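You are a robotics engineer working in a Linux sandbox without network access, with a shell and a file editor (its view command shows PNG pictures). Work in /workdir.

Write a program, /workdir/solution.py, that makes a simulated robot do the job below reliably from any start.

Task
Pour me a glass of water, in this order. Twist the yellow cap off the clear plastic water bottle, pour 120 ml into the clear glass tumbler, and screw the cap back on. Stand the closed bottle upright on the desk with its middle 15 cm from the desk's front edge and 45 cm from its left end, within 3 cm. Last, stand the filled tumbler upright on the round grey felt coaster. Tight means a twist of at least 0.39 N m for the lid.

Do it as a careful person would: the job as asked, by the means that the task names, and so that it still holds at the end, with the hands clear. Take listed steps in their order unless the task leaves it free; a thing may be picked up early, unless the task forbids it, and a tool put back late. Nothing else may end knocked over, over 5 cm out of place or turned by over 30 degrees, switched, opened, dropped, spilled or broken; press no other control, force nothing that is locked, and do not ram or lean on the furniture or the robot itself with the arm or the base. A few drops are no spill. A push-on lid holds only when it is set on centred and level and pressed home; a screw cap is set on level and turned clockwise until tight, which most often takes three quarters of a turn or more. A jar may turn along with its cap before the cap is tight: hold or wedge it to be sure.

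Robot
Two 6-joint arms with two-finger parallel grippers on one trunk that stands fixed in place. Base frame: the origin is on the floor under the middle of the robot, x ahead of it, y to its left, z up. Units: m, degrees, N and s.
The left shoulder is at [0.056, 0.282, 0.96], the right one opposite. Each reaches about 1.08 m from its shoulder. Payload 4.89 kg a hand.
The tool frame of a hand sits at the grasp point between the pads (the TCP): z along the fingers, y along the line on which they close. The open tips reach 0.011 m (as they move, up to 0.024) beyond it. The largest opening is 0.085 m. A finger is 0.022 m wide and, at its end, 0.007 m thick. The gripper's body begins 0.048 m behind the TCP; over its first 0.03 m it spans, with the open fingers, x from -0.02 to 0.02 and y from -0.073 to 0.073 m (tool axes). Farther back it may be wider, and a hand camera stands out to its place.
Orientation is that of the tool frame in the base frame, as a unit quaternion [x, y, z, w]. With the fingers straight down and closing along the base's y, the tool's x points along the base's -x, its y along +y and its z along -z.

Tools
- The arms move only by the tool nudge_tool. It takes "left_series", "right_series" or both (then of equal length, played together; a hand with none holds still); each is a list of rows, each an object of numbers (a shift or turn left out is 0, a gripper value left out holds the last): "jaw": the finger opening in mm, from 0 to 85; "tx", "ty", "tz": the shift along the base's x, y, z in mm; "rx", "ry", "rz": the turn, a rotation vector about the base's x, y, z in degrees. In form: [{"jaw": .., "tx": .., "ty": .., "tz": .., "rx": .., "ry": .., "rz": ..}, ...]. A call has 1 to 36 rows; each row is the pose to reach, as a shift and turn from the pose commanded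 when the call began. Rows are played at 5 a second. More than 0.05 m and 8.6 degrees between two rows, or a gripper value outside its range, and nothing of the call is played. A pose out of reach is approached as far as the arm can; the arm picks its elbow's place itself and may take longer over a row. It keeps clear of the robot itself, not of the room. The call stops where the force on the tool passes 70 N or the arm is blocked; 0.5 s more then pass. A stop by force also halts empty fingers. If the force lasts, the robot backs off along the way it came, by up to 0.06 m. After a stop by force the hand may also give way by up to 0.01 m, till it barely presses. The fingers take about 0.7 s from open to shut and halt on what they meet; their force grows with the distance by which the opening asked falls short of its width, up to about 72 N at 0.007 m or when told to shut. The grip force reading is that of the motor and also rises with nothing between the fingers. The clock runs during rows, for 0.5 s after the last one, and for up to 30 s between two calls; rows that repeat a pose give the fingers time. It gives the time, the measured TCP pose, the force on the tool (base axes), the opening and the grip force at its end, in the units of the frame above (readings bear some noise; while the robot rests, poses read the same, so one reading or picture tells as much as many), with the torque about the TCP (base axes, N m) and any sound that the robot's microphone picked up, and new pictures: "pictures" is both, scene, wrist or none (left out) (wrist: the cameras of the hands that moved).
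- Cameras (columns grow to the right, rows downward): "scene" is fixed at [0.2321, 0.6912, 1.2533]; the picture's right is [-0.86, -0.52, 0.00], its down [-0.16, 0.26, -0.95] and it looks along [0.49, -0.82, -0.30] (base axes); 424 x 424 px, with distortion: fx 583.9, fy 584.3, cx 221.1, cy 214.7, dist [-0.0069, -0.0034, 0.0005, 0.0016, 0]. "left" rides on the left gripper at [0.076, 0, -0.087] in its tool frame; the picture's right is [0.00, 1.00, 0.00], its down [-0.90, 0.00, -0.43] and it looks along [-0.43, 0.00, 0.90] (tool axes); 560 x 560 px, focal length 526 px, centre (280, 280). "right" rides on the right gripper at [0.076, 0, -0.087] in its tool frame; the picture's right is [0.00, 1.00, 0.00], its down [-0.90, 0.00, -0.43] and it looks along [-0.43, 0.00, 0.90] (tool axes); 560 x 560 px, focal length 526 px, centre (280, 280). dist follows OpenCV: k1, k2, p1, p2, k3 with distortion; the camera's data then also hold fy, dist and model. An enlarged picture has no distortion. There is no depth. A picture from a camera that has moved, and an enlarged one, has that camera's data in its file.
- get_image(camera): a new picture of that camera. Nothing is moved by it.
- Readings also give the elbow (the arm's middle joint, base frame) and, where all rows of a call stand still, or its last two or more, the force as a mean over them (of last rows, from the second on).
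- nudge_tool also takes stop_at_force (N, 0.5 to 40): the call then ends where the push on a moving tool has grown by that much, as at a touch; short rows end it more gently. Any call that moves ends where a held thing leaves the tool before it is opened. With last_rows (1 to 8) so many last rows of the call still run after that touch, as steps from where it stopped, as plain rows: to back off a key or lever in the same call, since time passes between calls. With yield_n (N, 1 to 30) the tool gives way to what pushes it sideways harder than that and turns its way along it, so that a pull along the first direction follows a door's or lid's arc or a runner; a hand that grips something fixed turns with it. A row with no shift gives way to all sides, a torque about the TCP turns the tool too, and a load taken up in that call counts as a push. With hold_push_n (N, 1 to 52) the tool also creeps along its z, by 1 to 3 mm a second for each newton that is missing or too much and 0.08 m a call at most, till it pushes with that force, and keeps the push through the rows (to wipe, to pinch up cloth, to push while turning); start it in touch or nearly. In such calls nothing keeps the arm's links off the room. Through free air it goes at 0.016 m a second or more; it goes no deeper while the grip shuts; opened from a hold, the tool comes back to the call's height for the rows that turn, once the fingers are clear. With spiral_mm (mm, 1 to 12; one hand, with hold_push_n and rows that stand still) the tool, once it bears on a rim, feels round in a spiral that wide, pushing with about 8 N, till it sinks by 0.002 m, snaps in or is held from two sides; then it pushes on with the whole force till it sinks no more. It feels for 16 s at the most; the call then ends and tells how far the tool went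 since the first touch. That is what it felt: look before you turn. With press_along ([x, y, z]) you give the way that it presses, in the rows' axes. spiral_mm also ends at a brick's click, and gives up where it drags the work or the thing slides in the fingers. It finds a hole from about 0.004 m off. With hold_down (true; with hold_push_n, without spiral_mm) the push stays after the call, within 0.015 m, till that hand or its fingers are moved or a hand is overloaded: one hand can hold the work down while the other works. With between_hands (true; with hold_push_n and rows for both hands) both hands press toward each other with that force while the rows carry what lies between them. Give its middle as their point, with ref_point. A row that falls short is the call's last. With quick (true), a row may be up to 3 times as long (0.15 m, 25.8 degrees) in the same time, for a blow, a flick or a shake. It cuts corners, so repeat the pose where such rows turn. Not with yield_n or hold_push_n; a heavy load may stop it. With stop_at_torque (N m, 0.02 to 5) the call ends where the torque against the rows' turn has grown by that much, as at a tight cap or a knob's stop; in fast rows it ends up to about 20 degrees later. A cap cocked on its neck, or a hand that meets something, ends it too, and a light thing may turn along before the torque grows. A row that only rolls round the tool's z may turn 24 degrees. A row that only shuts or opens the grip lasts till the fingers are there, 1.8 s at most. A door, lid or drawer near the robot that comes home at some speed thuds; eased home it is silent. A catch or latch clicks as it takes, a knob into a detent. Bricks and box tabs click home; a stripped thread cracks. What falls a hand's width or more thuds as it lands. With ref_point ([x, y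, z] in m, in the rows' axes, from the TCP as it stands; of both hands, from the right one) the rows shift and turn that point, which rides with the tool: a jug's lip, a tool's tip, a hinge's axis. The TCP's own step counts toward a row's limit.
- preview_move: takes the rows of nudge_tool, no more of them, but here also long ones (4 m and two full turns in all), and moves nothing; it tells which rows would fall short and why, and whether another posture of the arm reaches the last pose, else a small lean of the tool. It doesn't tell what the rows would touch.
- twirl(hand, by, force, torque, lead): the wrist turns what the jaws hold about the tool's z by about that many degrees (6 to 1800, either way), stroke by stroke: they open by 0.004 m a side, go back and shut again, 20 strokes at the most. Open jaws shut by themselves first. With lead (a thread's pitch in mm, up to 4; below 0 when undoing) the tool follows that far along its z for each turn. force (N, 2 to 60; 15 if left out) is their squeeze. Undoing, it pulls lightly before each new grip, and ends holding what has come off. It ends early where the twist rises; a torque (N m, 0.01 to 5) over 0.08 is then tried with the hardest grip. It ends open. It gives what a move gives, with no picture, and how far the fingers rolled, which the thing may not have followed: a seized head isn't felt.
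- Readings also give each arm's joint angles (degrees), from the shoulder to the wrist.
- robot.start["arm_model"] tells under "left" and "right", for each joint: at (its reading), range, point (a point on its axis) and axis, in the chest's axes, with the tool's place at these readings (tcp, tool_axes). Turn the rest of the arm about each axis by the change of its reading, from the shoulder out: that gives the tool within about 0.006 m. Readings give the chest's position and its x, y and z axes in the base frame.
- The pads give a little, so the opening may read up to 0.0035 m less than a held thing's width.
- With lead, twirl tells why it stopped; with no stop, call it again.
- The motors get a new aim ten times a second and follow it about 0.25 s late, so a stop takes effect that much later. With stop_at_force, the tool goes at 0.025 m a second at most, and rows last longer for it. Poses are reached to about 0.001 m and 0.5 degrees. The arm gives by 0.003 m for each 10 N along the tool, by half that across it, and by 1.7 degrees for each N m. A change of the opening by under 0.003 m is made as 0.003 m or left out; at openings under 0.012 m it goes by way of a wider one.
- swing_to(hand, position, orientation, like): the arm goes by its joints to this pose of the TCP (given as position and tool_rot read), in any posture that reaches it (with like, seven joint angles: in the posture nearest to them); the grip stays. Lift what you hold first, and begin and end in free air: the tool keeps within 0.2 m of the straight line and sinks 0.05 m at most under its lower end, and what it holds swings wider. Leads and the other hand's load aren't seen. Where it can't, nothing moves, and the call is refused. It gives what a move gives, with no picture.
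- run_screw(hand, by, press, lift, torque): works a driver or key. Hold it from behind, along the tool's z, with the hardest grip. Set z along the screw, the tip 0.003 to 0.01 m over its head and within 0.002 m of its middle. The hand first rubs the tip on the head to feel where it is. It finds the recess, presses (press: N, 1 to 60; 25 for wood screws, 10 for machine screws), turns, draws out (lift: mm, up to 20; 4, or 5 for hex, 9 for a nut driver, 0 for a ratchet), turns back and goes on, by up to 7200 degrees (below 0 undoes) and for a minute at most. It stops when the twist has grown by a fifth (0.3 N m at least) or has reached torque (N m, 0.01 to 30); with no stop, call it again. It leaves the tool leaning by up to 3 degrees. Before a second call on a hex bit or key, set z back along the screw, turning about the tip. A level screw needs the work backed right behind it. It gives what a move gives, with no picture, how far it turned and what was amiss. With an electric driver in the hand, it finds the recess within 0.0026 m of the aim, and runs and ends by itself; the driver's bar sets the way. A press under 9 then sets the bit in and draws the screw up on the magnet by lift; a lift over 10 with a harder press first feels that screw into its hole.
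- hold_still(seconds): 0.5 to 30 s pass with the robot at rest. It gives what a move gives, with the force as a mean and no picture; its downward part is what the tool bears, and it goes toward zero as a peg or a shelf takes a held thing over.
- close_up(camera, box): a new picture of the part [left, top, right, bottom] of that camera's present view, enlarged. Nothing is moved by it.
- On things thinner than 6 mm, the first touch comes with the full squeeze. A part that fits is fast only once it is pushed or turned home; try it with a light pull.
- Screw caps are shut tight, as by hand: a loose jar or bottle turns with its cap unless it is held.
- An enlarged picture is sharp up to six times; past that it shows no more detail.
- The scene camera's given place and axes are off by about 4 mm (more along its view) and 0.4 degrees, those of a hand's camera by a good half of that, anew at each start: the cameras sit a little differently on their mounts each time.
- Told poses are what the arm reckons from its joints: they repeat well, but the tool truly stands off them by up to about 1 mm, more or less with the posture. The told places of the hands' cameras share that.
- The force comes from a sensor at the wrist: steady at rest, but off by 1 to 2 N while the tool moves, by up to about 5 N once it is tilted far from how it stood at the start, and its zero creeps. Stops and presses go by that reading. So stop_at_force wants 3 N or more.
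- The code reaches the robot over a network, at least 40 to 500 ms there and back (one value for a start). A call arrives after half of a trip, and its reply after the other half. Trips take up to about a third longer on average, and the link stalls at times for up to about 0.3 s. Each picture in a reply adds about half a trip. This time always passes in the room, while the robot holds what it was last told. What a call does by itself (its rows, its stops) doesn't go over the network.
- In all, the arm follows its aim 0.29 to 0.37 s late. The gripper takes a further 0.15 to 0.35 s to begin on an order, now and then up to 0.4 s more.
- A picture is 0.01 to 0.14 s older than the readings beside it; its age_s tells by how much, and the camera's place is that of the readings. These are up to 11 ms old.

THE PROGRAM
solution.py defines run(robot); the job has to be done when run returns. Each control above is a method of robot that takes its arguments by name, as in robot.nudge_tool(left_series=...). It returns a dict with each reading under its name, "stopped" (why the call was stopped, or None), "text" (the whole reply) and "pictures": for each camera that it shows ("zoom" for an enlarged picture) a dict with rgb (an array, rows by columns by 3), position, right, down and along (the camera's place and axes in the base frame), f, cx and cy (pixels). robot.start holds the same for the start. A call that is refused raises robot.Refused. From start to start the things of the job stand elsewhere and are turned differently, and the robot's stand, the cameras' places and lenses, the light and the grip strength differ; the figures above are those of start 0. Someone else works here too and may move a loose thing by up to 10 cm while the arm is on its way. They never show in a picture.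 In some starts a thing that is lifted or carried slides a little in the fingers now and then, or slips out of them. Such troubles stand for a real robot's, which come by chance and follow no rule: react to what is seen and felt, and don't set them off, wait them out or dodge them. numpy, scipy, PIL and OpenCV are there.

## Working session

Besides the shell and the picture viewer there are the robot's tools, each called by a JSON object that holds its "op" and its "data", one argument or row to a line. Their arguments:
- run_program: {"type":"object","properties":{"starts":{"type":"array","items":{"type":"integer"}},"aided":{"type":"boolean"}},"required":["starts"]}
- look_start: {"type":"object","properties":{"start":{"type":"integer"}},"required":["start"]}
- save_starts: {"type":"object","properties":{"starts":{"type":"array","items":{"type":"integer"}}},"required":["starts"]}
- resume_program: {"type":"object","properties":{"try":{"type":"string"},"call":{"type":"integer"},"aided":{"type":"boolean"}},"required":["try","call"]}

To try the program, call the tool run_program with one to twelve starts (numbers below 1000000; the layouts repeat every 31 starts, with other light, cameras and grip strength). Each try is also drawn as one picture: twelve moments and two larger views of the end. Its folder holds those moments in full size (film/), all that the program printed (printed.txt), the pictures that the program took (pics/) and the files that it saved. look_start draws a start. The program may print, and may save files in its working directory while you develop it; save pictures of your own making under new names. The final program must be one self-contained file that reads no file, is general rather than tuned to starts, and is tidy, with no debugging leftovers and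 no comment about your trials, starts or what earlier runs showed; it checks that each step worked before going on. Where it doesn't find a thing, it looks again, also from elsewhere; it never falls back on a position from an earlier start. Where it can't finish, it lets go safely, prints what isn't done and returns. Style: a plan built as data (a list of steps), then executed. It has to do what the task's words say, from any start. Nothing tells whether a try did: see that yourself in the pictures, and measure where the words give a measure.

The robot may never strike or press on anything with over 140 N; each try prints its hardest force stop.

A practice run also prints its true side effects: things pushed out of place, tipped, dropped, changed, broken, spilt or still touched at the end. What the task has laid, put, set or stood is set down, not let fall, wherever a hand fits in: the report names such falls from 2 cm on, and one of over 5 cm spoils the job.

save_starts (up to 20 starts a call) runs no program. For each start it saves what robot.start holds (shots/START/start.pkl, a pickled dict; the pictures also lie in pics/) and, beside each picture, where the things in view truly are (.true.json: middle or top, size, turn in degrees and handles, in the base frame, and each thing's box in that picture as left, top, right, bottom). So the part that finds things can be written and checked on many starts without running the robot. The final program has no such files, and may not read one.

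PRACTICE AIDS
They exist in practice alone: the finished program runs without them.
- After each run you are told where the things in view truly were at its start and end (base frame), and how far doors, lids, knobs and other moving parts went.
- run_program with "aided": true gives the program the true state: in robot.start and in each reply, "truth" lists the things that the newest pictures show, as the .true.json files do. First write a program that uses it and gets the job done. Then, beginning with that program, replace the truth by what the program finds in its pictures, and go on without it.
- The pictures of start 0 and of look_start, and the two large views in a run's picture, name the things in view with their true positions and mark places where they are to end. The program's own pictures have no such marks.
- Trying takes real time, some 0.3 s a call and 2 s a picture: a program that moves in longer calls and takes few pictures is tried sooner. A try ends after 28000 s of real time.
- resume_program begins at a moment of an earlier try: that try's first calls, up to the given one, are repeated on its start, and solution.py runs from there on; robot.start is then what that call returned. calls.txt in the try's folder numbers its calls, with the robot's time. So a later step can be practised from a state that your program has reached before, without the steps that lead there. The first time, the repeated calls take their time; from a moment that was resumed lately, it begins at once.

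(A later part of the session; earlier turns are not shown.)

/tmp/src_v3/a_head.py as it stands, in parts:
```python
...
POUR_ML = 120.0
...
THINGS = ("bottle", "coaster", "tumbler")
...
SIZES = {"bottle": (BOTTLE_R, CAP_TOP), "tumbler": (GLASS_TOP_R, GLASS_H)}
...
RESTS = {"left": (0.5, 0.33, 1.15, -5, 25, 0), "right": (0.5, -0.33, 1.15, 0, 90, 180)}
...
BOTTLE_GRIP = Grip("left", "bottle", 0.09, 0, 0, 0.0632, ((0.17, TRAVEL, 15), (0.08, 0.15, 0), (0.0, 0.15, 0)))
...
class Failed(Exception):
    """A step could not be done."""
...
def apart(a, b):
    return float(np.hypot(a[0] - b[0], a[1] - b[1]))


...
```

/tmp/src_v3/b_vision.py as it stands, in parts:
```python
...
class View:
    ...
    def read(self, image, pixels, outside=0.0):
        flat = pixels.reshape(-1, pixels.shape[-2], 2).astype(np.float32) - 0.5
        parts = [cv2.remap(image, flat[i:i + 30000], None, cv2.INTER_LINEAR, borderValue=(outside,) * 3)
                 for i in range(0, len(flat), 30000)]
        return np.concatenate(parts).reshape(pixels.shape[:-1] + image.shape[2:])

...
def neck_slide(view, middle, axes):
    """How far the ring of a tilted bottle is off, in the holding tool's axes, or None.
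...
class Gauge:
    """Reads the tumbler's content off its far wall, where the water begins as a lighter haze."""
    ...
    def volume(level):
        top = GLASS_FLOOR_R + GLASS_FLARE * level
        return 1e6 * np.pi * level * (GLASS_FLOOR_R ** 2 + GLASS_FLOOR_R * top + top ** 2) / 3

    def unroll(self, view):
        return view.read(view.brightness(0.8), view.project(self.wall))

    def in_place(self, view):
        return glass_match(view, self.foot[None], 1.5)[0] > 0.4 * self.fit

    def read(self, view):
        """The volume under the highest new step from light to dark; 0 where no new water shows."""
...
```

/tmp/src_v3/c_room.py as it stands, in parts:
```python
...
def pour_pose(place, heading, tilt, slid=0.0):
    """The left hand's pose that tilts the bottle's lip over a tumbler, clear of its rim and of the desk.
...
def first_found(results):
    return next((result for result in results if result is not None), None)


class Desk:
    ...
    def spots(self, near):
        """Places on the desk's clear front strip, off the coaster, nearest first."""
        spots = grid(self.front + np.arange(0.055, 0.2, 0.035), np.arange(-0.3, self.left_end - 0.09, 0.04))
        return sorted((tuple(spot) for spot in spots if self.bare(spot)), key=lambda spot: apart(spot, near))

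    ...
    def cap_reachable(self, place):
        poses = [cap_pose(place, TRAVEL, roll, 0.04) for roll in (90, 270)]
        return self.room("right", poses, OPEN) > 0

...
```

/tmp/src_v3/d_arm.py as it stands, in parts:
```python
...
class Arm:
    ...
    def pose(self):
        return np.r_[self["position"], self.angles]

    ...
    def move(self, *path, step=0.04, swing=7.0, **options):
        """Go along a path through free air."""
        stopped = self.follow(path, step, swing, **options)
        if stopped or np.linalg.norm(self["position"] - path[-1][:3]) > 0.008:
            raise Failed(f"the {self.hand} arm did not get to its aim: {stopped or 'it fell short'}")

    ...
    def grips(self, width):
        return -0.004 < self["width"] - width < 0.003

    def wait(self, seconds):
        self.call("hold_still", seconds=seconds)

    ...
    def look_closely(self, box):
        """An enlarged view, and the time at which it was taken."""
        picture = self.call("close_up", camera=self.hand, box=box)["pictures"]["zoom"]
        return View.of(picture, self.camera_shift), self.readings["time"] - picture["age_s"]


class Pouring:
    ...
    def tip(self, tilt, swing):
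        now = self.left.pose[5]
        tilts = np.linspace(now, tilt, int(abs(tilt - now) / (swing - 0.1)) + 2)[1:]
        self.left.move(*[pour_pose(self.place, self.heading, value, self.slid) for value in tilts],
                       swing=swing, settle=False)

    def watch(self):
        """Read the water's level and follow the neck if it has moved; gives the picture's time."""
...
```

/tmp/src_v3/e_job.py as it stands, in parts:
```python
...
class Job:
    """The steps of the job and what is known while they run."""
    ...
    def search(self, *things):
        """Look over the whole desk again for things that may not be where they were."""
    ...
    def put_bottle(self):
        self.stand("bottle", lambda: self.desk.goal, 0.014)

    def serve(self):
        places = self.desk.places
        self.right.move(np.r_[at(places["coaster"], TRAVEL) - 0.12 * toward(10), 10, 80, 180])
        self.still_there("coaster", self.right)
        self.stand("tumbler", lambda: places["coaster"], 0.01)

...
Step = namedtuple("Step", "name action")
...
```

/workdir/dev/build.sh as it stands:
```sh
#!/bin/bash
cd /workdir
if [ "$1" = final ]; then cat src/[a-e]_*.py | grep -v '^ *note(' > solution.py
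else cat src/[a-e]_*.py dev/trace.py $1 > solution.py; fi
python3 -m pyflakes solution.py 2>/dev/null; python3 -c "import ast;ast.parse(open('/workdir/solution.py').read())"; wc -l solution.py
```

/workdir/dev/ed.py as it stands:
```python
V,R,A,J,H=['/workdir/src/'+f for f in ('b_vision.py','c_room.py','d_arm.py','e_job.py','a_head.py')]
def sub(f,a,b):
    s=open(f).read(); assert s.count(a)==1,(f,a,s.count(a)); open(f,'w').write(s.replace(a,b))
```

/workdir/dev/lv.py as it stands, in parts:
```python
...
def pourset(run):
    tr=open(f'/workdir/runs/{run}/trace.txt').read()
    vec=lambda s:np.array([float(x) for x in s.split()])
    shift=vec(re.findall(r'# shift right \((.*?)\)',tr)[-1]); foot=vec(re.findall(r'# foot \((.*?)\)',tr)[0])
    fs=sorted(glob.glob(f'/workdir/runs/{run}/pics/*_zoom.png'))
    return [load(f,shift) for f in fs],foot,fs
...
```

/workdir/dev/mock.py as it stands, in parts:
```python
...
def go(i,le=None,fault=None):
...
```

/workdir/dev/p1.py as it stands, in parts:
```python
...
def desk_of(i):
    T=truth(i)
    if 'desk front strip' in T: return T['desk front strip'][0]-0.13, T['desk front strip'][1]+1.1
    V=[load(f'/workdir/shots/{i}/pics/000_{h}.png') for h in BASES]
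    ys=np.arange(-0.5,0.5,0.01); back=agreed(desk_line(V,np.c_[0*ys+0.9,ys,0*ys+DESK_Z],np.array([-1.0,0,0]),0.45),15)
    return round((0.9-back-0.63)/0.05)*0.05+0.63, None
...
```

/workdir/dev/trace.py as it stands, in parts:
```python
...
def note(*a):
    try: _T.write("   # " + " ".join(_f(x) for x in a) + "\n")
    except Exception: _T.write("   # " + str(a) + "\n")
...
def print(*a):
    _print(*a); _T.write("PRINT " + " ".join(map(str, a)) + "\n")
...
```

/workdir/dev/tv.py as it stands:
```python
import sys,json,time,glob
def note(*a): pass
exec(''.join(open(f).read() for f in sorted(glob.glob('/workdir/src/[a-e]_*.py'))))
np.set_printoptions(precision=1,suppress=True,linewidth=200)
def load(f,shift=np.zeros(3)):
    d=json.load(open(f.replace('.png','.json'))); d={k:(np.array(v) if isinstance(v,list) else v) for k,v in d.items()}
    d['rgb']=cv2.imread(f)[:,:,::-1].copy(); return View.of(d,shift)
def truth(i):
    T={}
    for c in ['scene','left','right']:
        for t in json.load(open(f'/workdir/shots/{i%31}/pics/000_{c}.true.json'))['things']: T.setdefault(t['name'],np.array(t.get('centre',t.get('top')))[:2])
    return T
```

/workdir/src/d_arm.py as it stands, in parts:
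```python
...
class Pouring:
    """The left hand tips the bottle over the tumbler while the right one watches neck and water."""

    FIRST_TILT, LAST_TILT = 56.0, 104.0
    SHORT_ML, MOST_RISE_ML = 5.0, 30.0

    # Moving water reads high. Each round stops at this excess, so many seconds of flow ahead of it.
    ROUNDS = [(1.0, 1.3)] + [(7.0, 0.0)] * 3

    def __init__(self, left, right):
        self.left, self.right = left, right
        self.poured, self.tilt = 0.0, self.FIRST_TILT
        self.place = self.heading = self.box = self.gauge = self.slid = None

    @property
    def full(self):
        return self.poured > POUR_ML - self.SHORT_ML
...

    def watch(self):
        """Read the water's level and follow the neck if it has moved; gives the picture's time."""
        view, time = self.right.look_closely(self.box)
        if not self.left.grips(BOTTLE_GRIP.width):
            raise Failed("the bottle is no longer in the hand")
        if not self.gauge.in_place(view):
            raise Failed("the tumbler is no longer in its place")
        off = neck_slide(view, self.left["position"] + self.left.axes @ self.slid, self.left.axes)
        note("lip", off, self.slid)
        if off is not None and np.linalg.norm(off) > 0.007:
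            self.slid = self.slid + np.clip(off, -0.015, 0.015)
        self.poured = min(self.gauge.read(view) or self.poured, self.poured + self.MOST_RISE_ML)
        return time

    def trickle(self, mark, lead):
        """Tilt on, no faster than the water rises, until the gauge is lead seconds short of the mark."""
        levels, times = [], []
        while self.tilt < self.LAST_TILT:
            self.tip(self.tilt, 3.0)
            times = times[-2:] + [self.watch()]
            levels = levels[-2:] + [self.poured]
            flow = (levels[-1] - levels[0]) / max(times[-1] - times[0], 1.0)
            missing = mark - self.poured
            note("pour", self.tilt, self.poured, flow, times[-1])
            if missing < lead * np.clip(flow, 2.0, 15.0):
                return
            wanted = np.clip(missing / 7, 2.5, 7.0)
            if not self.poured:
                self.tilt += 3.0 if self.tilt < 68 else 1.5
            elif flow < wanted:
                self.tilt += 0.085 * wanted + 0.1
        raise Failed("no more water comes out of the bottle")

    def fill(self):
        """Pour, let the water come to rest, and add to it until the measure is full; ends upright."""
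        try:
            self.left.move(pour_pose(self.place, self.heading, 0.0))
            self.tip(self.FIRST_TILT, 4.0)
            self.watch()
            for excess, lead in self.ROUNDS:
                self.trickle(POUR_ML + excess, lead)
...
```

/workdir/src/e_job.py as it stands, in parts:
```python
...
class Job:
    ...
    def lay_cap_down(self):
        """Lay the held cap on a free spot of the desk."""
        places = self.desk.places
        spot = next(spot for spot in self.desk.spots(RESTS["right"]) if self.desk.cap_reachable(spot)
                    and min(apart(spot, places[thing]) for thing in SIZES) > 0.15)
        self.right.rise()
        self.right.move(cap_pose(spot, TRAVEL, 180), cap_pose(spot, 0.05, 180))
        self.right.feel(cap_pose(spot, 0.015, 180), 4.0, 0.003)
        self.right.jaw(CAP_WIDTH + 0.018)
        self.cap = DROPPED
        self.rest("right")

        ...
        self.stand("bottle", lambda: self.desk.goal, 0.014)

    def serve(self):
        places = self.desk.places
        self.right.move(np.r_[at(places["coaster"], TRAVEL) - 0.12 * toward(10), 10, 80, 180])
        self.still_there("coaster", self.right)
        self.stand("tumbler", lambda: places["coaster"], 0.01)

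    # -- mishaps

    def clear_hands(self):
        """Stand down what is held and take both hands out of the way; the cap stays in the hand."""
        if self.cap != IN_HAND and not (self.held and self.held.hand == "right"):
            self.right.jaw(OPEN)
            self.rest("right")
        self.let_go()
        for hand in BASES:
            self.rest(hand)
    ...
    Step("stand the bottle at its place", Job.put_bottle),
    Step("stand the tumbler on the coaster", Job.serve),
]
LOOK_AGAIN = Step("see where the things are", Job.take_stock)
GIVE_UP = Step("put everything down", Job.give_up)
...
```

```bash
cd /workdir/dev; cat > t17.py <<'E'
from lv import *
run=sys.argv[1]; V,foot,fs=pourset(run); g=Gauge(V[0],foot); out=[];raw=[]
for v,f in list(zip(V,fs))[int(sys.argv[2]):]:
    U=g.unroll(v)-g.blank
    step = np.r_[np.ones(8), 0, 0, 0, -np.ones(8)].astype(np.float32)[:, None] / 8
    drop=np.median(cv2.filter2D(U,-1,step),1)
    print(f[-12:],round(g.read(v)),[(round(g.volume(g.LEVELS[k]-g.MENISCUS)),round(float(drop[k]),3)) for k in range(3,len(drop)-3) if drop[k]==drop[max(k-5,0):k+6].max() and drop[k]>0.03])
    out.append(cv2.resize(np.clip((U[::-1]+0.15)/1.0*255,0,255).astype(np.uint8),(280,400))); raw.append(cv2.resize(cv2.imread(f,0)[100:400,:300],(280,280)))
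cv2.imwrite('/workdir/pics/m1.png',np.vstack([np.hstack(out),np.hstack(raw)]))
E
python3 t17.py 016_start14 -6
```

```text
136_zoom.png 110 [(109, 0.795)]
138_zoom.png 112 [(111, 0.815)]
140_zoom.png 92 [(44, 0.041), (92, 0.063)]
142_zoom.png 0 [(45, 0.043), (91, 0.044), (98, 0.046)]
144_zoom.png 127 [(46, 0.041), (104, 0.077), (127, 0.252)]
148_zoom.png 123 [(50, 0.035), (123, 0.216)]
```

View /workdir/pics/m1.png

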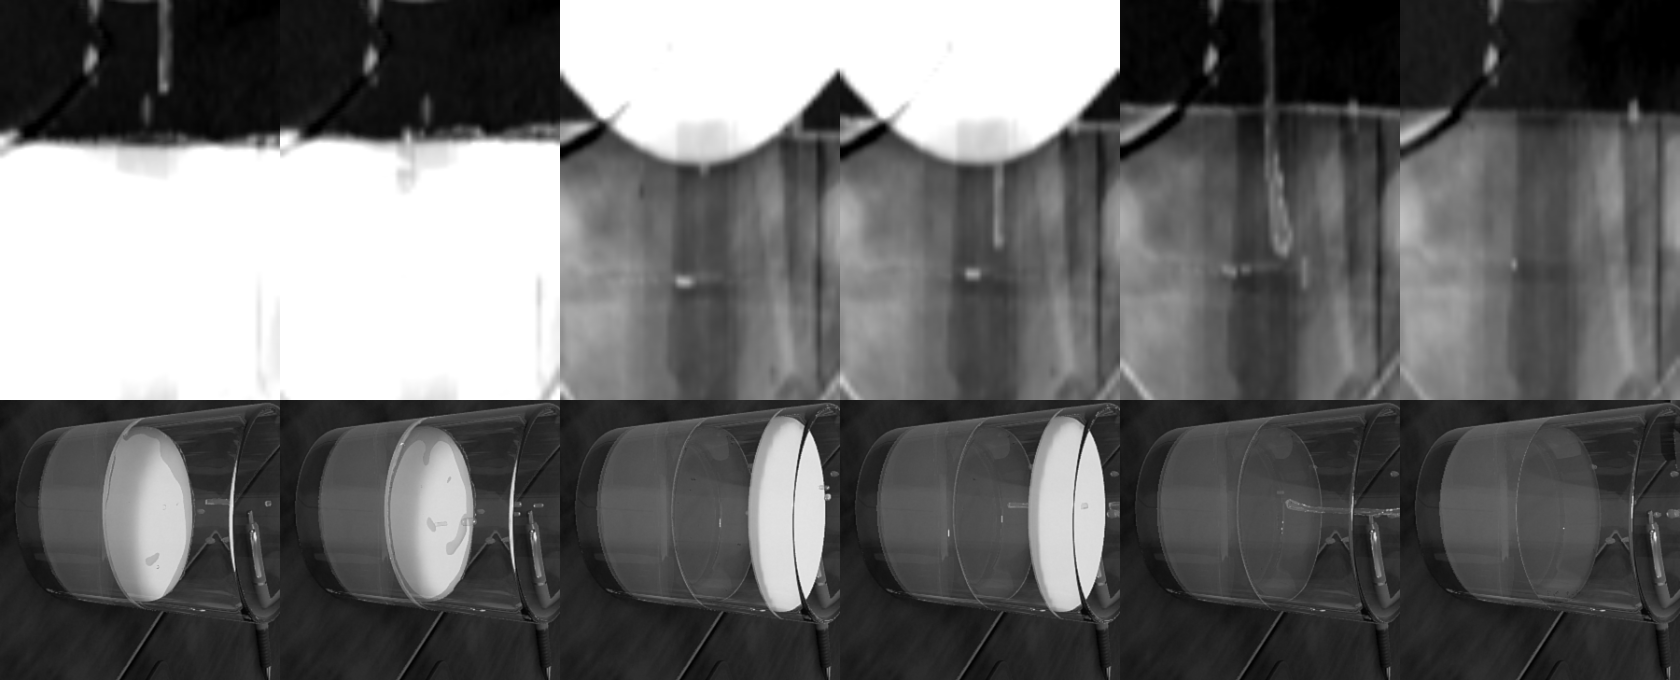

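```bash
cd /workdir/dev; cat > t18.py <<'E'
from lv import *
import os
for run in sorted(glob.glob('/workdir/runs/01[1245678]_*')+glob.glob('/workdir/runs/0[2-9]*_*')):
    run=run.split('/')[-1]
    if not run.startswith(tuple(sys.argv[1:])): continue
    try: V,foot,fs=pourset(run)
    except Exception: continue
    g=Gauge(V[0],foot); r=np.array([g.read(v) for v in V[1:]])
    bad=[k for k in range(1,len(r)) if (r[k]<r[k-1]-12 or r[k]>r[k-1]+24)]
    if bad: print(run,[np.round(r[max(k-1,0):k+3]).astype(int).tolist() for k in bad])
E
python3 t18.py 01
```

```text
011_start3 [[36, 110, 46, 38], [110, 46, 38, 38]]
012_start5 [[0, 28, 45, 48]]
015_start14 [[0, 60, 17, 25], [60, 17, 25, 31]]
016_start14 [[112, 92, 0, 127], [92, 0, 127, 123], [0, 127, 123]]
016_start28 [[0, 25, 37, 44]]
```

```bash
cd /workdir; for r in 015_start14 016_start33 016_start20; do echo $r; grep "# lip" runs/$r/trace.txt | sed 's/.*lip //; s/0\.0000 //; s/ 0\.0000 / /' | awk '{printf "%s | ",$0}' | cut -c1-420; echo; done; grep -h "# lip None" runs/01[56]*/trace.txt | wc -l; grep -h "# lip" runs/01[56]*/trace.txt | wc -l; grep -l "heard" runs/01[56]*/trace.txt; grep -h "# glass" runs/01[56]*/trace.txt | awk '{print $NF}' | sort -n | head -12 | tr '\n' ' '
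```

```text
015_start14
(0.0013 -0.0011) (0.0000 0.0000) | (0.0012 -0.0012) (0.0000 0.0000) | (0.0019 -0.0013) (0.0000 0.0000) | (0.0000 -0.0009) (0.0000 0.0000) | (0.0000 -0.0011) (0.0000 0.0000) | (0.0000 -0.0006) (0.0000 0.0000) | (0.0000 -0.0009) (0.0000 0.0000) | (0.0000 -0.0010) (0.0000 0.0000) | (0.0000 -0.0010) (0.0000 0.0000) | (0.0000 -0.0008) (0.0000 0.0000) | (0.0000 -0.0014) (0.0000 0.0000) | (0.0000 -0.0011) (0.0000 0.0000) | 

016_start33
(-0.0167 -0.0032) (0.0000 0.0000) | (-0.0014 -0.0001) (-0.0150 -0.0032) | (-0.0024 0.0003) (-0.0150 -0.0032) | (-0.0000 -0.0002) (-0.0150 -0.0032) | (-0.0000 -0.0003) (-0.0150 -0.0032) | (-0.0000 -0.0002) (-0.0150 -0.0032) | (0.0000 0.0000) (-0.0150 -0.0032) | (0.0000 -0.0002) (-0.0150 -0.0032) | (-0.0000 -0.0001) (-0.0150 -0.0032) | (-0.0000 -0.0001) (-0.0150 -0.0032) | (0.0000 0.0002) (-0.0150 -0.0032) | (0.0000 -0

016_start20
(-0.0048 -0.0028) (0.0000 0.0000) | (-0.0059 -0.0026) (0.0000 0.0000) | (-0.0059 -0.0022) (0.0000 0.0000) | (-0.0000 -0.0039) (0.0000 0.0000) | (-0.0000 -0.0039) (0.0000 0.0000) | (-0.0000 -0.0035) (0.0000 0.0000) | (-0.0000 -0.0039) (0.0000 0.0000) | (-0.0000 -0.0037) (0.0000 0.0000) | (-0.0000 -0.0034) (0.0000 0.0000) | (-0.0000 -0.0036) (0.0000 0.0000) | (-0.0000 -0.0035) (0.0000 0.0000) | (-0.0000 -0.0034) (0.000

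7
797
0.1954 0.2724 0.2775 0.2779 0.2794 0.2870 0.2886 0.2892 0.2916 0.3169 0.3186 0.3244 
```

```bash
cd /workdir/dev; python3 - <<'E'
from ed import *
sub(A,'''    SHORT_ML, MOST_RISE_ML = 5.0, 30.0

    # Moving water reads high. Each round stops at this excess, so many seconds of flow ahead of it.
    ROUNDS = [(1.0, 1.3)] + [(7.0, 0.0)] * 3
''','''    SHORT_ML, TOP_UP_ML = 5.0, 18.0
    MOST_RISE_ML, MOST_FALL_ML = 30.0, 12.0
''')
s=open(A).read()
a=s.index("    def watch(self):"); 
s=s[:a]+'''    def watch(self):
        """Read the gauge and follow the neck if it has moved; gives the reading and its time."""
        view, time = self.right.look_closely(self.box)
        if not self.left.grips(BOTTLE_GRIP.width):
            raise Failed("the bottle is no longer in the hand")
        if not self.gauge.in_place(view):
            raise Failed("the tumbler is no longer in its place")
        off = neck_slide(view, self.left["position"] + self.left.axes @ self.slid, self.left.axes)
        note("lip", off, self.slid)
        if off is not None and np.linalg.norm(off) > 0.007:
            self.slid = self.slid + np.clip(off, -0.015, 0.015)
        reading = self.gauge.read(view)
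        self.poured = min(reading or self.poured, self.poured + self.MOST_RISE_ML)
        return reading, time

    def trickle(self):
        """Tilt on, no faster than the water rises, until the measure is about full or its level is hidden.

        Moving water reads high, a thin stream most of all; a full stream runs on for a moment."""
        excess, run_on = (6.0, 0.0) if self.poured > POUR_ML - self.TOP_UP_ML else (1.0, 1.3)
        levels, times, last = [], [], 0.0
        while self.tilt < self.LAST_TILT:
            self.tip(self.tilt, 3.0)
            reading, time = self.watch()
            levels, times = levels[-2:] + [self.poured], times[-2:] + [time]
            flow = (self.poured - levels[0]) / max(time - times[0], 1.0)
            missing = POUR_ML + excess - self.poured
            note("pour", self.tilt, self.poured, flow, time)
            if missing < run_on * np.clip(flow, 2.0, 15.0) or reading < last - self.MOST_FALL_ML:
                return
            wanted, last = np.clip(missing / 7, 2.5, 7.0), reading
            if not self.poured:
                self.tilt += 3.0 if self.tilt < 68 else 1.5
            elif flow < wanted:
                self.tilt += 0.085 * wanted + 0.1
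        raise Failed("no more water comes out of the bottle")

    def fill(self):
        """Pour, let the water come to rest, and add to it until the measure is full; ends upright."""
        try:
            self.left.move(pour_pose(self.place, self.heading, 0.0))
            self.tip(self.FIRST_TILT, 4.0)
            self.watch()
            for _ in range(6):
                self.trickle()
                self.tilt -= 1.0
                self.tip(self.tilt - 15, 7.0)
                self.left.wait(2.0)
                self.watch()
                note("calm", self.poured)
                if self.full:
                    return
            raise Failed("the measure did not get full")
        finally:
            self.tilt = max(self.tilt - 4.0, self.FIRST_TILT)
            self.tip(min(self.left.pose[5], self.FIRST_TILT), 7.0)
            self.tip(0.0, 4.0)
'''
open(A,'w').write(s)
sub(J,'''        spot = next(spot for spot in self.desk.spots(RESTS["right"]) if self.desk.cap_reachable(spot)
                    and min(apart(spot, places[thing]) for thing in SIZES) > 0.15)
''','''        spot = first_found(spot for spot in self.desk.spots(RESTS["right"]) if self.desk.cap_reachable(spot)
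                           and min(apart(spot, places[thing]) for thing in SIZES) > 0.15)
        if spot is None:
            raise Failed("there is no free spot for the cap")
''')
sub(J,'''    # -- mishaps
''','''    def inspect(self):
        """Look over the finished desk, and put right what has been moved meanwhile."""
        places = self.desk.places
        self.search(*THINGS)
        if apart(places["bottle"], self.desk.goal) > 0.022:
            self.put_bottle()
        if apart(places["tumbler"], places["coaster"]) > 0.016:
            self.serve()

    # -- mishaps
''')
sub(J,'''Job.serve),
''','''Job.serve),
    Step("see that all stands as asked", Job.inspect),
''')
E
./build.sh; cat > m2.py <<'E'
import mock,sys,io,contextlib,numpy as np,p1
from multiprocessing import Pool
def one(a):
    i,seed,when=a; rng=np.random.default_rng(seed*100+i); st={'done':False}
    f,l=p1.desk_of(i)
    def fault(s,h,W):
        if st['done'] or s.held[h]: return
        if when=='late' and s.vol<100: return
        thing='bottle' if when=='bottle' else 'tumbler'
        if np.linalg.norm(s.p[h]-np.r_[W[thing],0.8])<0.15 and h==('left' if thing=='bottle' else 'right'):
            st['done']=True
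            for _ in range(100):
                a=rng.uniform(0,7); p=W[thing]+rng.uniform(0.04,0.1)*np.array([np.cos(a),np.sin(a)])
                o=W['tumbler' if thing=='bottle' else 'bottle']
                if f+0.045<p[0]<f+0.30 and np.linalg.norm(p-o)>0.085 and np.linalg.norm(p-W['coaster'])>0.09: W[thing]=p; st['p']=np.round(p-(f,0),3); break
    out=io.StringIO()
    with contextlib.redirect_stdout(out):
        try: mock.go(i,fault=fault)
        except Exception as e: print('EXC',repr(e))
    return a,st.get('p'),out.getvalue()
if __name__=='__main__':
    jobs=[(i,s,sys.argv[1]) for i in range(31) for s in range(int(sys.argv[2]))]
    bad=0
    with Pool(4) as P:
        for a,p,o in P.imap_unordered(one,jobs):
            if 'Done.' not in o or 'Could' in o: bad+=1; print(a,p,o[:230].replace('\n',' | '),flush=True)
    print('bad',bad,'of',len(jobs))
E
nproc; time python3 m2.py late 4
```

```text
1448 solution.py
2
bad 0 of 124
real	1m28.160s
user	2m47.709s
sys	0m3.255s
```

```bash
cd /workdir/dev; time python3 m2.py early 5; time python3 m2.py bottle 5
```

```text
bad 0 of 155
bad 0 of 155
real	1m52.061s
user	3m35.606s
sys	0m4.326s

real	1m51.669s
user	3m34.111s
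sys	0m4.207s
```

{"op": "run_program", "data": {
  "starts": [100,101,102,103,104,105,106,107,108,109,110,111],
  "aided": true
}}

```text
start 100: the program ran to its end; ended at 649 s after 380 calls; force stops 0; side effects: none; picture: runs/017_start100/film.png
truly, at the start (base frame, m): water bottle middle [0.79, 0.343, 0.856], turned 85.0 degrees; tumbler middle [0.941, -0.11, 0.796], turned -166.0 degrees; grey felt coaster middle [0.79, -0.126, 0.752], turned -179.0 degrees; lid middle [0.79, 0.343, 0.96], turned 85.0 degrees
truly, at the end (base frame, m): water bottle middle [0.832, 0.101, 0.856], turned 68.0 degrees; tumbler middle [0.795, -0.123, 0.801], turned -163.0 degrees; grey felt coaster middle [0.79, -0.126, 0.752], turned -179.0 degrees; lid middle [0.832, 0.101, 0.96], turned 142.0 degrees
truly, parts that move: remote timer button slides from 0 (shut) to 2 (open) mm: -0 at the start, -0 to -0 on the way, -0 at the end; remote sleep button slides from 0 (shut) to 2 (open) mm: -0 at the start, -0 to -0 on the way, -0 at the end; control key slides from 0 (shut) to 4 (open) mm: -0 at the start, -0 to -0 on the way, -0 at the end; remote swing button slides from 0 (shut) to 2 (open) mm: -0 at the start, -0 to -0 on the way, -0 at the end; remote fan button slides from 0 (shut) to 2 (open) mm: -0 at the start, -0 to -0 on the way, -0 at the end; menu key slides from 0 (shut) to 4 (open) mm: -0 at the start, -0 to -0 on the way, -0 at the end; remote minus button slides from 0 (shut) to 2 (open) mm: -0 at the start, -0 to -0 on the way, -0 at the end; shift key slides from 0 (shut) to 4 (open) mm: -0 at the start, -0 to -0 on the way, -0 at the end
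The tumbler stands elsewhere; planning anew.
The tumbler stands elsewhere; planning anew.
The tumbler stands elsewhere; planning anew.
The tumbler stands elsewhere; planning anew.
The tumbler stands elsewhere; planning anew.
The tumbler holds 124 ml.
The tumbler stands elsewhere; planning anew.
The tumbler stands elsewhere; planning anew.
The tumbler stands elsewhere; planning anew.
The tumbler stands elsewhere; planning anew.
Done.

start 101: the program ran to its end; ended at 271 s after 200 calls; force stops 0; side effects: none; picture: runs/017_start101/film.png
truly, at the start (base frame, m): water bottle middle [0.907, 0.213, 0.856], turned 100.0 degrees; tumbler middle [0.832, -0.148, 0.796], turned 42.0 degrees; grey felt coaster middle [0.861, -0.297, 0.752], turned 113.0 degrees; lid middle [0.907, 0.213, 0.96], turned 100.0 degrees
truly, at the end (base frame, m): water bottle middle [0.829, 0.003, 0.856], turned 79.0 degrees; tumbler middle [0.862, -0.298, 0.801], turned 32.0 degrees; grey felt coaster middle [0.861, -0.297, 0.752], turned 113.0 degrees
truly, parts that move: remote sleep button slides from 0 (shut) to 2 (open) mm: -0 at the start, -0 to -0 on the way, -0 at the end; remote timer button slides from 0 (shut) to 2 (open) mm: -0 at the start, -0 to -0 on the way, -0 at the end; remote fan button slides from 0 (shut) to 2 (open) mm: -0 at the start, -0 to -0 on the way, -0 at the end; remote swing button slides from 0 (shut) to 2 (open) mm: -0 at the start, -0 to -0 on the way, -0 at the end; remote minus button slides from 0 (shut) to 2 (open) mm: -0 at the start, -0 to -0 on the way, -0 at the end; remote plus button slides from 0 (shut) to 2 (open) mm: -0 at the start, -0 to -0 on the way, -0 at the end; remote battery cover slides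 from 0 (shut) to 50 (open) mm: 0 at the start, 0 to 0 on the way, 0 at the end; control key slides from 0 (shut) to 4 (open) mm: -0 at the start, -0 to -0 on the way, -0 at the end
The bottle has slid in the fingers; gripping it anew.
The tumbler holds 116 ml.
Done.

start 102: the program ran to its end; ended at 304 s after 229 calls; force stops 0; side effects: none; picture: runs/017_start102/film.png
truly, at the start (base frame, m): water bottle middle [0.767, 0.193, 0.856], turned -170.0 degrees; tumbler middle [0.904, -0.194, 0.796], turned -178.0 degrees; grey felt coaster middle [0.732, -0.126, 0.752], turned 51.0 degrees; lid middle [0.767, 0.193, 0.96], turned -170.0 degrees
truly, at the end (base frame, m): water bottle middle [0.78, -0.002, 0.856], turned 176.0 degrees; tumbler middle [0.733, -0.127, 0.801], turned -170.0 degrees; grey felt coaster middle [0.732, -0.126, 0.752], turned 51.0 degrees
truly, parts that move: remote timer button slides from 0 (shut) to 2 (open) mm: -0 at the start, -0 to -0 on the way, -0 at the end; remote sleep button slides from 0 (shut) to 2 (open) mm: -0 at the start, -0 to -0 on the way, -0 at the end; remote swing button slides from 0 (shut) to 2 (open) mm: -0 at the start, -0 to -0 on the way, -0 at the end; remote fan button slides from 0 (shut) to 2 (open) mm: -0 at the start, -0 to -0 on the way, -0 at the end; control key slides from 0 (shut) to 4 (open) mm: -0 at the start, -0 to -0 on the way, -0 at the end; remote minus button slides from 0 (shut) to 2 (open) mm: -0 at the start, -0 to -0 on the way, -0 at the end; remote plus button slides from 0 (shut) to 2 (open) mm: -0 at the start, -0 to -0 on the way, -0 at the end; menu key slides from 0 (shut) to 4 (open) mm: -0 at the start, -0 to -0 on the way, -0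 at the end
The tumbler holds 117 ml.
Done.

start 103: the program ran to its end; ended at 326 s after 203 calls; force stops 0; side effects: none; picture: runs/017_start103/film.png
truly, at the start (base frame, m): water bottle middle [0.872, 0.304, 0.856], turned -14.0 degrees; tumbler middle [0.941, -0.125, 0.796], turned 34.0 degrees; desk front strip top [0.81, -0.6, 0.75], turned -90.0 degrees; grey felt coaster middle [0.731, -0.088, 0.752], turned -177.0 degrees; lid middle [0.872, 0.304, 0.96], turned -14.0 degrees
truly, at the end (base frame, m): water bottle middle [0.831, 0.048, 0.856], turned -33.0 degrees; tumbler middle [0.731, -0.086, 0.801], turned 49.0 degrees; desk front strip top [0.81, -0.6, 0.75], turned -90.0 degrees; grey felt coaster middle [0.731, -0.088, 0.752], turned -177.0 degrees
truly, parts that move: remote timer button slides from 0 (shut) to 2 (open) mm: -0 at the start, -0 to -0 on the way, -0 at the end; remote sleep button slides from 0 (shut) to 2 (open) mm: -0 at the start, -0 to -0 on the way, -0 at the end; remote swing button slides from 0 (shut) to 2 (open) mm: -0 at the start, -0 to -0 on the way, -0 at the end; remote fan button slides from 0 (shut) to 2 (open) mm: -0 at the start, -0 to -0 on the way, -0 at the end; remote battery cover slides from 0 (shut) to 50 (open) mm: 0 at the start, 0 to 0 on the way, 0 at the end; remote minus button slides from 0 (shut) to 2 (open) mm: -0 at the start, -0 to -0 on the way, -0 at the end; remote plus button slides from 0 (shut) to 2 (open) mm: -0 at the start, -0 to -0 on the way, -0 at the end; control key slides from 0 (shut) to 4 (open) mm: -0 at the start, -0 to -0 on the way, -0 at the end
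The tumbler holds 117 ml.
Done.

start 104: the program ran to its end; ended at 368 s after 223 calls; force stops 0; side effects: none; picture: runs/017_start104/film.png
truly, at the start (base frame, m): water bottle middle [0.793, 0.22, 0.856], turned 160.0 degrees; tumbler middle [0.873, -0.072, 0.796], turned 155.0 degrees; grey felt coaster middle [0.737, -0.227, 0.752], turned 96.0 degrees; lid middle [0.793, 0.22, 0.96], turned 160.0 degrees
truly, at the end (base frame, m): water bottle middle [0.788, 0.099, 0.856], turned 140.0 degrees; tumbler middle [0.738, -0.227, 0.801], turned 146.0 degrees; grey felt coaster middle [0.737, -0.227, 0.752], turned 96.0 degrees; lid middle [0.788, 0.099, 0.96], turned -141.0 degrees
truly, parts that move: remote timer button slides from 0 (shut) to 2 (open) mm: -0 at the start, -0 to -0 on the way, -0 at the end; remote sleep button slides from 0 (shut) to 2 (open) mm: -0 at the start, -0 to -0 on the way, -0 at the end; remote swing button slides from 0 (shut) to 2 (open) mm: -0 at the start, -0 to -0 on the way, -0 at the end; remote fan button slides from 0 (shut) to 2 (open) mm: -0 at the start, -0 to -0 on the way, -0 at the end; remote battery cover slides from 0 (shut) to 50 (open) mm: 0 at the start, 0 to 0 on the way, 0 at the end; remote minus button slides from 0 (shut) to 2 (open) mm: -0 at the start, -0 to -0 on the way, -0 at the end; remote plus button slides from 0 (shut) to 2 (open) mm: -0 at the start, -0 to -0 on the way, -0 at the end; remote mode button slides from 0 (shut) to 2 (open) mm: -0 at the start, -0 to -0 on the way, -0 at the end
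The tumbler holds 117 ml.
Done.

start 105: the program ran to its end; ended at 341 s after 203 calls; force stops 0; side effects: none; picture: runs/017_start105/film.png
truly, at the start (base frame, m): water bottle middle [0.843, 0.052, 0.856], turned 52.0 degrees; tumbler middle [0.932, -0.227, 0.796], turned 51.0 degrees; grey felt coaster middle [0.788, -0.384, 0.752], turned 26.0 degrees; lid middle [0.843, 0.052, 0.96], turned 52.0 degrees
truly, at the end (base frame, m): water bottle middle [0.831, -0.001, 0.856], turned 49.0 degrees; tumbler middle [0.787, -0.385, 0.801], turned 41.0 degrees; grey felt coaster middle [0.788, -0.384, 0.752], turned 26.0 degrees
truly, parts that move: remote timer button slides from 0 (shut) to 2 (open) mm: -0 at the start, -0 to -0 on the way, -0 at the end; remote sleep button slides from 0 (shut) to 2 (open) mm: -0 at the start, -0 to -0 on the way, -0 at the end; phone side button slides from 0 (shut) to 1 (open) mm: -0 at the start, -0 to -0 on the way, -0 at the end; control key slides from 0 (shut) to 4 (open) mm: -0 at the start, -0 to -0 on the way, -0 at the end; remote swing button slides from 0 (shut) to 2 (open) mm: -0 at the start, -0 to -0 on the way, -0 at the end; remote battery cover slides from 0 (shut) to 50 (open) mm: 0 at the start, 0 to 0 on the way, 0 at the end; remote fan button slides from 0 (shut) to 2 (open) mm: -0 at the start, -0 to -0 on the way, -0 at the end; remote minus button slides from 0 (shut) to 2 (open) mm: -0 at the start, -0 to -0 on the way, -0 at the end
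The tumbler holds 120 ml.
Done.

start 106: the program ran to its end; ended at 306 s after 213 calls; force stops 0; side effects: none; picture: runs/017_start106/film.png
truly, at the start (base frame, m): water bottle middle [0.849, -0.021, 0.856], turned -1.0 degrees; tumbler middle [0.727, -0.048, 0.796], turned -63.0 degrees; grey felt coaster middle [0.805, -0.324, 0.752], turned -50.0 degrees; lid middle [0.849, -0.021, 0.96], turned -1.0 degrees
truly, at the end (base frame, m): water bottle middle [0.781, 0.047, 0.856], turned 2.0 degrees; tumbler middle [0.804, -0.326, 0.801], turned -85.0 degrees; desk front strip top [0.76, -0.6, 0.75], turned -90.0 degrees; grey felt coaster middle [0.805, -0.324, 0.752], turned -50.0 degrees; lid middle [0.781, 0.047, 0.96], turned 75.0 degrees
truly, parts that move: remote sleep button slides from 0 (shut) to 2 (open) mm: -0 at the start, -0 to -0 on the way, -0 at the end; remote timer button slides from 0 (shut) to 2 (open) mm: -0 at the start, -0 to -0 on the way, -0 at the end; remote fan button slides from 0 (shut) to 2 (open) mm: -0 at the start, -0 to -0 on the way, -0 at the end; remote swing button slides from 0 (shut) to 2 (open) mm: -0 at the start, -0 to -0 on the way, -0 at the end; remote plus button slides from 0 (shut) to 2 (open) mm: -0 at the start, -0 to -0 on the way, -0 at the end; remote minus button slides from 0 (shut) to 2 (open) mm: -0 at the start, -0 to -0 on the way, -0 at the end; remote battery cover slides from 0 (shut) to 50 (open) mm: 0 at the start, 0 to 0 on the way, 0 at the end; control key slides from 0 (shut) to 4 (open) mm: -0 at the start, -0 to -0 on the way, -0 at the end
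The tumbler holds 124 ml.
Done.

start 107: the program ran to its end; ended at 271 s after 193 calls; force stops 0; side effects: none; picture: runs/017_start107/film.png
truly, at the start (base frame, m): water bottle middle [0.964, 0.229, 0.856], turned 95.0 degrees; tumbler middle [0.89, -0.104, 0.796], turned -143.0 degrees; desk front strip top [0.81, -0.6, 0.75], turned -90.0 degrees; grey felt coaster middle [0.765, -0.173, 0.752], turned -174.0 degrees; lid middle [0.964, 0.229, 0.96], turned 95.0 degrees
truly, at the end (base frame, m): water bottle middle [0.831, 0.05, 0.856], turned 79.0 degrees; tumbler middle [0.763, -0.174, 0.801], turned -144.0 degrees; desk front strip top [0.81, -0.6, 0.75], turned -90.0 degrees; grey felt coaster middle [0.765, -0.173, 0.752], turned -174.0 degrees
truly, parts that move: remote sleep button slides from 0 (shut) to 2 (open) mm: -0 at the start, -0 to -0 on the way, -0 at the end; remote timer button slides from 0 (shut) to 2 (open) mm: -0 at the start, -0 to -0 on the way, -0 at the end; remote fan button slides from 0 (shut) to 2 (open) mm: -0 at the start, -0 to -0 on the way, -0 at the end; remote swing button slides from 0 (shut) to 2 (open) mm: -0 at the start, -0 to -0 on the way, -0 at the end; remote plus button slides from 0 (shut) to 2 (open) mm: -0 at the start, -0 to -0 on the way, -0 at the end; remote minus button slides from 0 (shut) to 2 (open) mm: -0 at the start, -0 to -0 on the way, -0 at the end; remote battery cover slides from 0 (shut) to 50 (open) mm: 0 at the start, 0 to 0 on the way, 0 at the end; control key slides from 0 (shut) to 4 (open) mm: -0 at the start, -0 to -0 on the way, -0 at the end
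The tumbler holds 118 ml.
Done.

start 108: the program ran to its end; ended at 322 s after 234 calls; force stops 0; side effects: none; picture: runs/017_start108/film.png
truly, at the start (base frame, m): water bottle middle [0.791, 0.306, 0.856], turned 84.0 degrees; tumbler middle [0.99, -0.029, 0.796], turned 3.0 degrees; desk front strip top [0.76, -0.6, 0.75], turned -90.0 degrees; grey felt coaster middle [0.738, -0.287, 0.752], turned 30.0 degrees; lid middle [0.791, 0.306, 0.96], turned 84.0 degrees
truly, at the end (base frame, m): water bottle middle [0.78, 0.051, 0.856], turned 78.0 degrees; tumbler middle [0.739, -0.287, 0.801], turned -12.0 degrees; desk front strip top [0.76, -0.6, 0.75], turned -90.0 degrees; grey felt coaster middle [0.738, -0.287, 0.752], turned 30.0 degrees; lid middle [0.78, 0.051, 0.96], turned 143.0 degrees
truly, parts that move: remote sleep button slides from 0 (shut) to 2 (open) mm: -0 at the start, -0 to -0 on the way, -0 at the end; remote timer button slides from 0 (shut) to 2 (open) mm: -0 at the start, -0 to -0 on the way, -0 at the end; remote fan button slides from 0 (shut) to 2 (open) mm: -0 at the start, -0 to -0 on the way, -0 at the end; remote swing button slides from 0 (shut) to 2 (open) mm: -0 at the start, -0 to -0 on the way, -0 at the end; remote plus button slides from 0 (shut) to 2 (open) mm: -0 at the start, -0 to -0 on the way, -0 at the end; remote minus button slides from 0 (shut) to 2 (open) mm: -0 at the start, -0 to -0 on the way, -0 at the end; remote power button slides from 0 (shut) to 2 (open) mm: -0 at the start, -0 to -0 on the way, -0 at the end; remote battery cover slides from 0 (shut) to 50 (open) mm: 0 at the start, 0 to 0 on the way, 0 at the end
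The tumbler holds 132 ml.
The bottle has slid in the fingers; gripping it anew.
Done.

start 109: the program ran to its end; ended at 285 s after 210 calls; force stops 0; side effects: none; picture: runs/017_start109/film.png
truly, at the start (base frame, m): water bottle middle [0.84, 0.21, 0.856], turned 162.0 degrees; tumbler middle [0.899, -0.168, 0.796], turned -168.0 degrees; grey felt coaster middle [0.683, -0.201, 0.752], turned -85.0 degrees; lid middle [0.84, 0.21, 0.96], turned 162.0 degrees
truly, at the end (base frame, m): water bottle middle [0.78, -0.001, 0.856], turned 148.0 degrees; tumbler middle [0.683, -0.201, 0.801], turned -165.0 degrees; grey felt coaster middle [0.683, -0.201, 0.752], turned -85.0 degrees
truly, parts that move: remote timer button slides from 0 (shut) to 2 (open) mm: -0 at the start, -0 to -0 on the way, -0 at the end; remote sleep button slides from 0 (shut) to 2 (open) mm: -0 at the start, -0 to -0 on the way, -0 at the end; remote swing button slides from 0 (shut) to 2 (open) mm: -0 at the start, -0 to -0 on the way, -0 at the end; remote fan button slides from 0 (shut) to 2 (open) mm: -0 at the start, -0 to -0 on the way, -0 at the end; remote battery cover slides from 0 (shut) to 50 (open) mm: 0 at the start, 0 to 0 on the way, 0 at the end; remote minus button slides from 0 (shut) to 2 (open) mm: -0 at the start, -0 to -0 on the way, -0 at the end; remote plus button slides from 0 (shut) to 2 (open) mm: -0 at the start, -0 to -0 on the way, -0 at the end; remote mode button slides from 0 (shut) to 2 (open) mm: -0 at the start, -0 to -0 on the way, -0 at the end
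The tumbler holds 116 ml.
Done.

start 110: the program ran to its end; ended at 357 s after 236 calls; force stops 0; side effects: none; picture: runs/017_start110/film.png
truly, at the start (base frame, m): water bottle middle [0.729, 0.085, 0.856], turned 37.0 degrees; tumbler middle [0.888, 0.164, 0.796], turned 89.0 degrees; grey felt coaster middle [0.742, -0.207, 0.752], turned -82.0 degrees; lid middle [0.729, 0.085, 0.96], turned 36.0 degrees
truly, at the end (base frame, m): water bottle middle [0.829, 0.053, 0.856], turned 41.0 degrees; tumbler middle [0.74, -0.206, 0.801], turned 63.0 degrees; grey felt coaster middle [0.742, -0.207, 0.752], turned -82.0 degrees
truly, parts that move: control key slides from 0 (shut) to 4 (open) mm: -0 at the start, -0 to -0 on the way, -0 at the end; menu key slides from 0 (shut) to 4 (open) mm: -0 at the start, -0 to -0 on the way, -0 at the end; shift key slides from 0 (shut) to 4 (open) mm: -0 at the start, -0 to -0 on the way, -0 at the end; alt key slides from 0 (shut) to 4 (open) mm: -0 at the start, -0 to -0 on the way, -0 at the end; caps lock key slides from 0 (shut) to 4 (open) mm: -0 at the start, -0 to -0 on the way, -0 at the end; z key slides from 0 (shut) to 4 (open) mm: -0 at the start, -0 to -0 on the way, -0 at the end; tab key slides from 0 (shut) to 4 (open) mm: -0 at the start, -0 to -0 on the way, -0 at the end; a key slides from 0 (shut) to 4 (open) mm: -0 at the start, -0 to -0 on the way, -0 at the end
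The tumbler stands elsewhere; planning anew.
The tumbler holds 122 ml.
Done.

start 111: the program ran to its end; ended at 435 s after 276 calls; force stops 0; side effects: none; picture: runs/017_start111/film.png
truly, at the start (base frame, m): water bottle middle [0.68, 0.177, 0.856], turned -57.0 degrees; tumbler middle [0.882, -0.221, 0.796], turned 101.0 degrees; grey felt coaster middle [0.667, -0.272, 0.752], turned -87.0 degrees; lid middle [0.68, 0.177, 0.96], turned -57.0 degrees
truly, at the end (base frame, m): water bottle middle [0.781, 0.0, 0.856], turned -67.0 degrees; tumbler middle [0.664, -0.271, 0.801], turned 72.0 degrees; grey felt coaster middle [0.667, -0.272, 0.752], turned -87.0 degrees
truly, parts that move: remote timer button slides from 0 (shut) to 2 (open) mm: -0 at the start, -0 to -0 on the way, -0 at the end; remote sleep button slides from 0 (shut) to 2 (open) mm: -0 at the start, -0 to -0 on the way, -0 at the end; control key slides from 0 (shut) to 4 (open) mm: -0 at the start, -0 to -0 on the way, -0 at the end; remote swing button slides from 0 (shut) to 2 (open) mm: -0 at the start, -0 to -0 on the way, -0 at the end; remote battery cover slides from 0 (shut) to 50 (open) mm: 0 at the start, 0 to 0 on the way, 0 at the end; remote fan button slides from 0 (shut) to 2 (open) mm: -0 at the start, -0 to -0 on the way, -0 at the end; remote minus button slides from 0 (shut) to 2 (open) mm: -0 at the start, -0 to -0 on the way, -0 at the end; menu key slides from 0 (shut) to 4 (open) mm: -0 at the start, -0 to -0 on the way, -0 at the end
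The tumbler holds 118 ml.
Could not see that all stands as asked: the bottle or the coaster or the tumbler was not found.
Could not see where the things are: the bottle or the coaster or the tumbler was not found.
Could not see where the things are: the bottle or the coaster or the tumbler was not found.
Could not see where the things are: the bottle or the coaster or the tumbler was not found.
Not done: see that all stands as asked.
```

```bash
cd /workdir; ls; ls runs | tail -30; wc -l src/*; cat dev/build.sh; cat dev/sum.sh
```

```text
dev
pics
runs
shots
solution.py
src
start0
015_start18
015_start19
015_start25
015_start27
015_start30
015_start9
016_start14
016_start20
016_start21
016_start22
016_start23
016_start25
016_start26
016_start28
016_start29
016_start33
016_start39
016_start41
017_start100
017_start101
017_start102
017_start103
017_start104
017_start105
017_start106
017_start107
017_start108
017_start109
017_start110
017_start111
  128 src/a_head.py
  354 src/b_vision.py
  236 src/c_room.py
  182 src/d_arm.py
  504 src/e_job.py
 1404 total
#!/bin/bash
cd /workdir
if [ "$1" = final ]; then cat src/[a-e]_*.py | grep -v '^ *note(' > solution.py
else cat src/[a-e]_*.py dev/trace.py $1 > solution.py; fi
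python3 -m pyflakes solution.py 2>/dev/null; python3 -c "import ast;ast.parse(open('/workdir/solution.py').read())"; wc -l solution.py
#!/bin/bash
# summary of tries
for d in "$@"; do echo "== $d"; t=$d/trace.txt
grep -E "# weight" $t | awk '{printf "%s ",$3} END{if(NR)print "weights"}'
grep -E "# (pour|calm)" $t | awk '/pour/{if($4>0||p)printf "%.1f:%.0f ",$3,$4; if($4>0)p=1} /calm/{printf "[%.1f] ",$3} END{print ""}'
grep -E "# (touch|seat|turned|more|set down|cap|tight)" $t | sed 's/^ *# //' | cut -c1-150| tr '\n' ';'; echo
grep -E "^PRINT|REFUSED| X \[" $t | cut -c1-200
done
```

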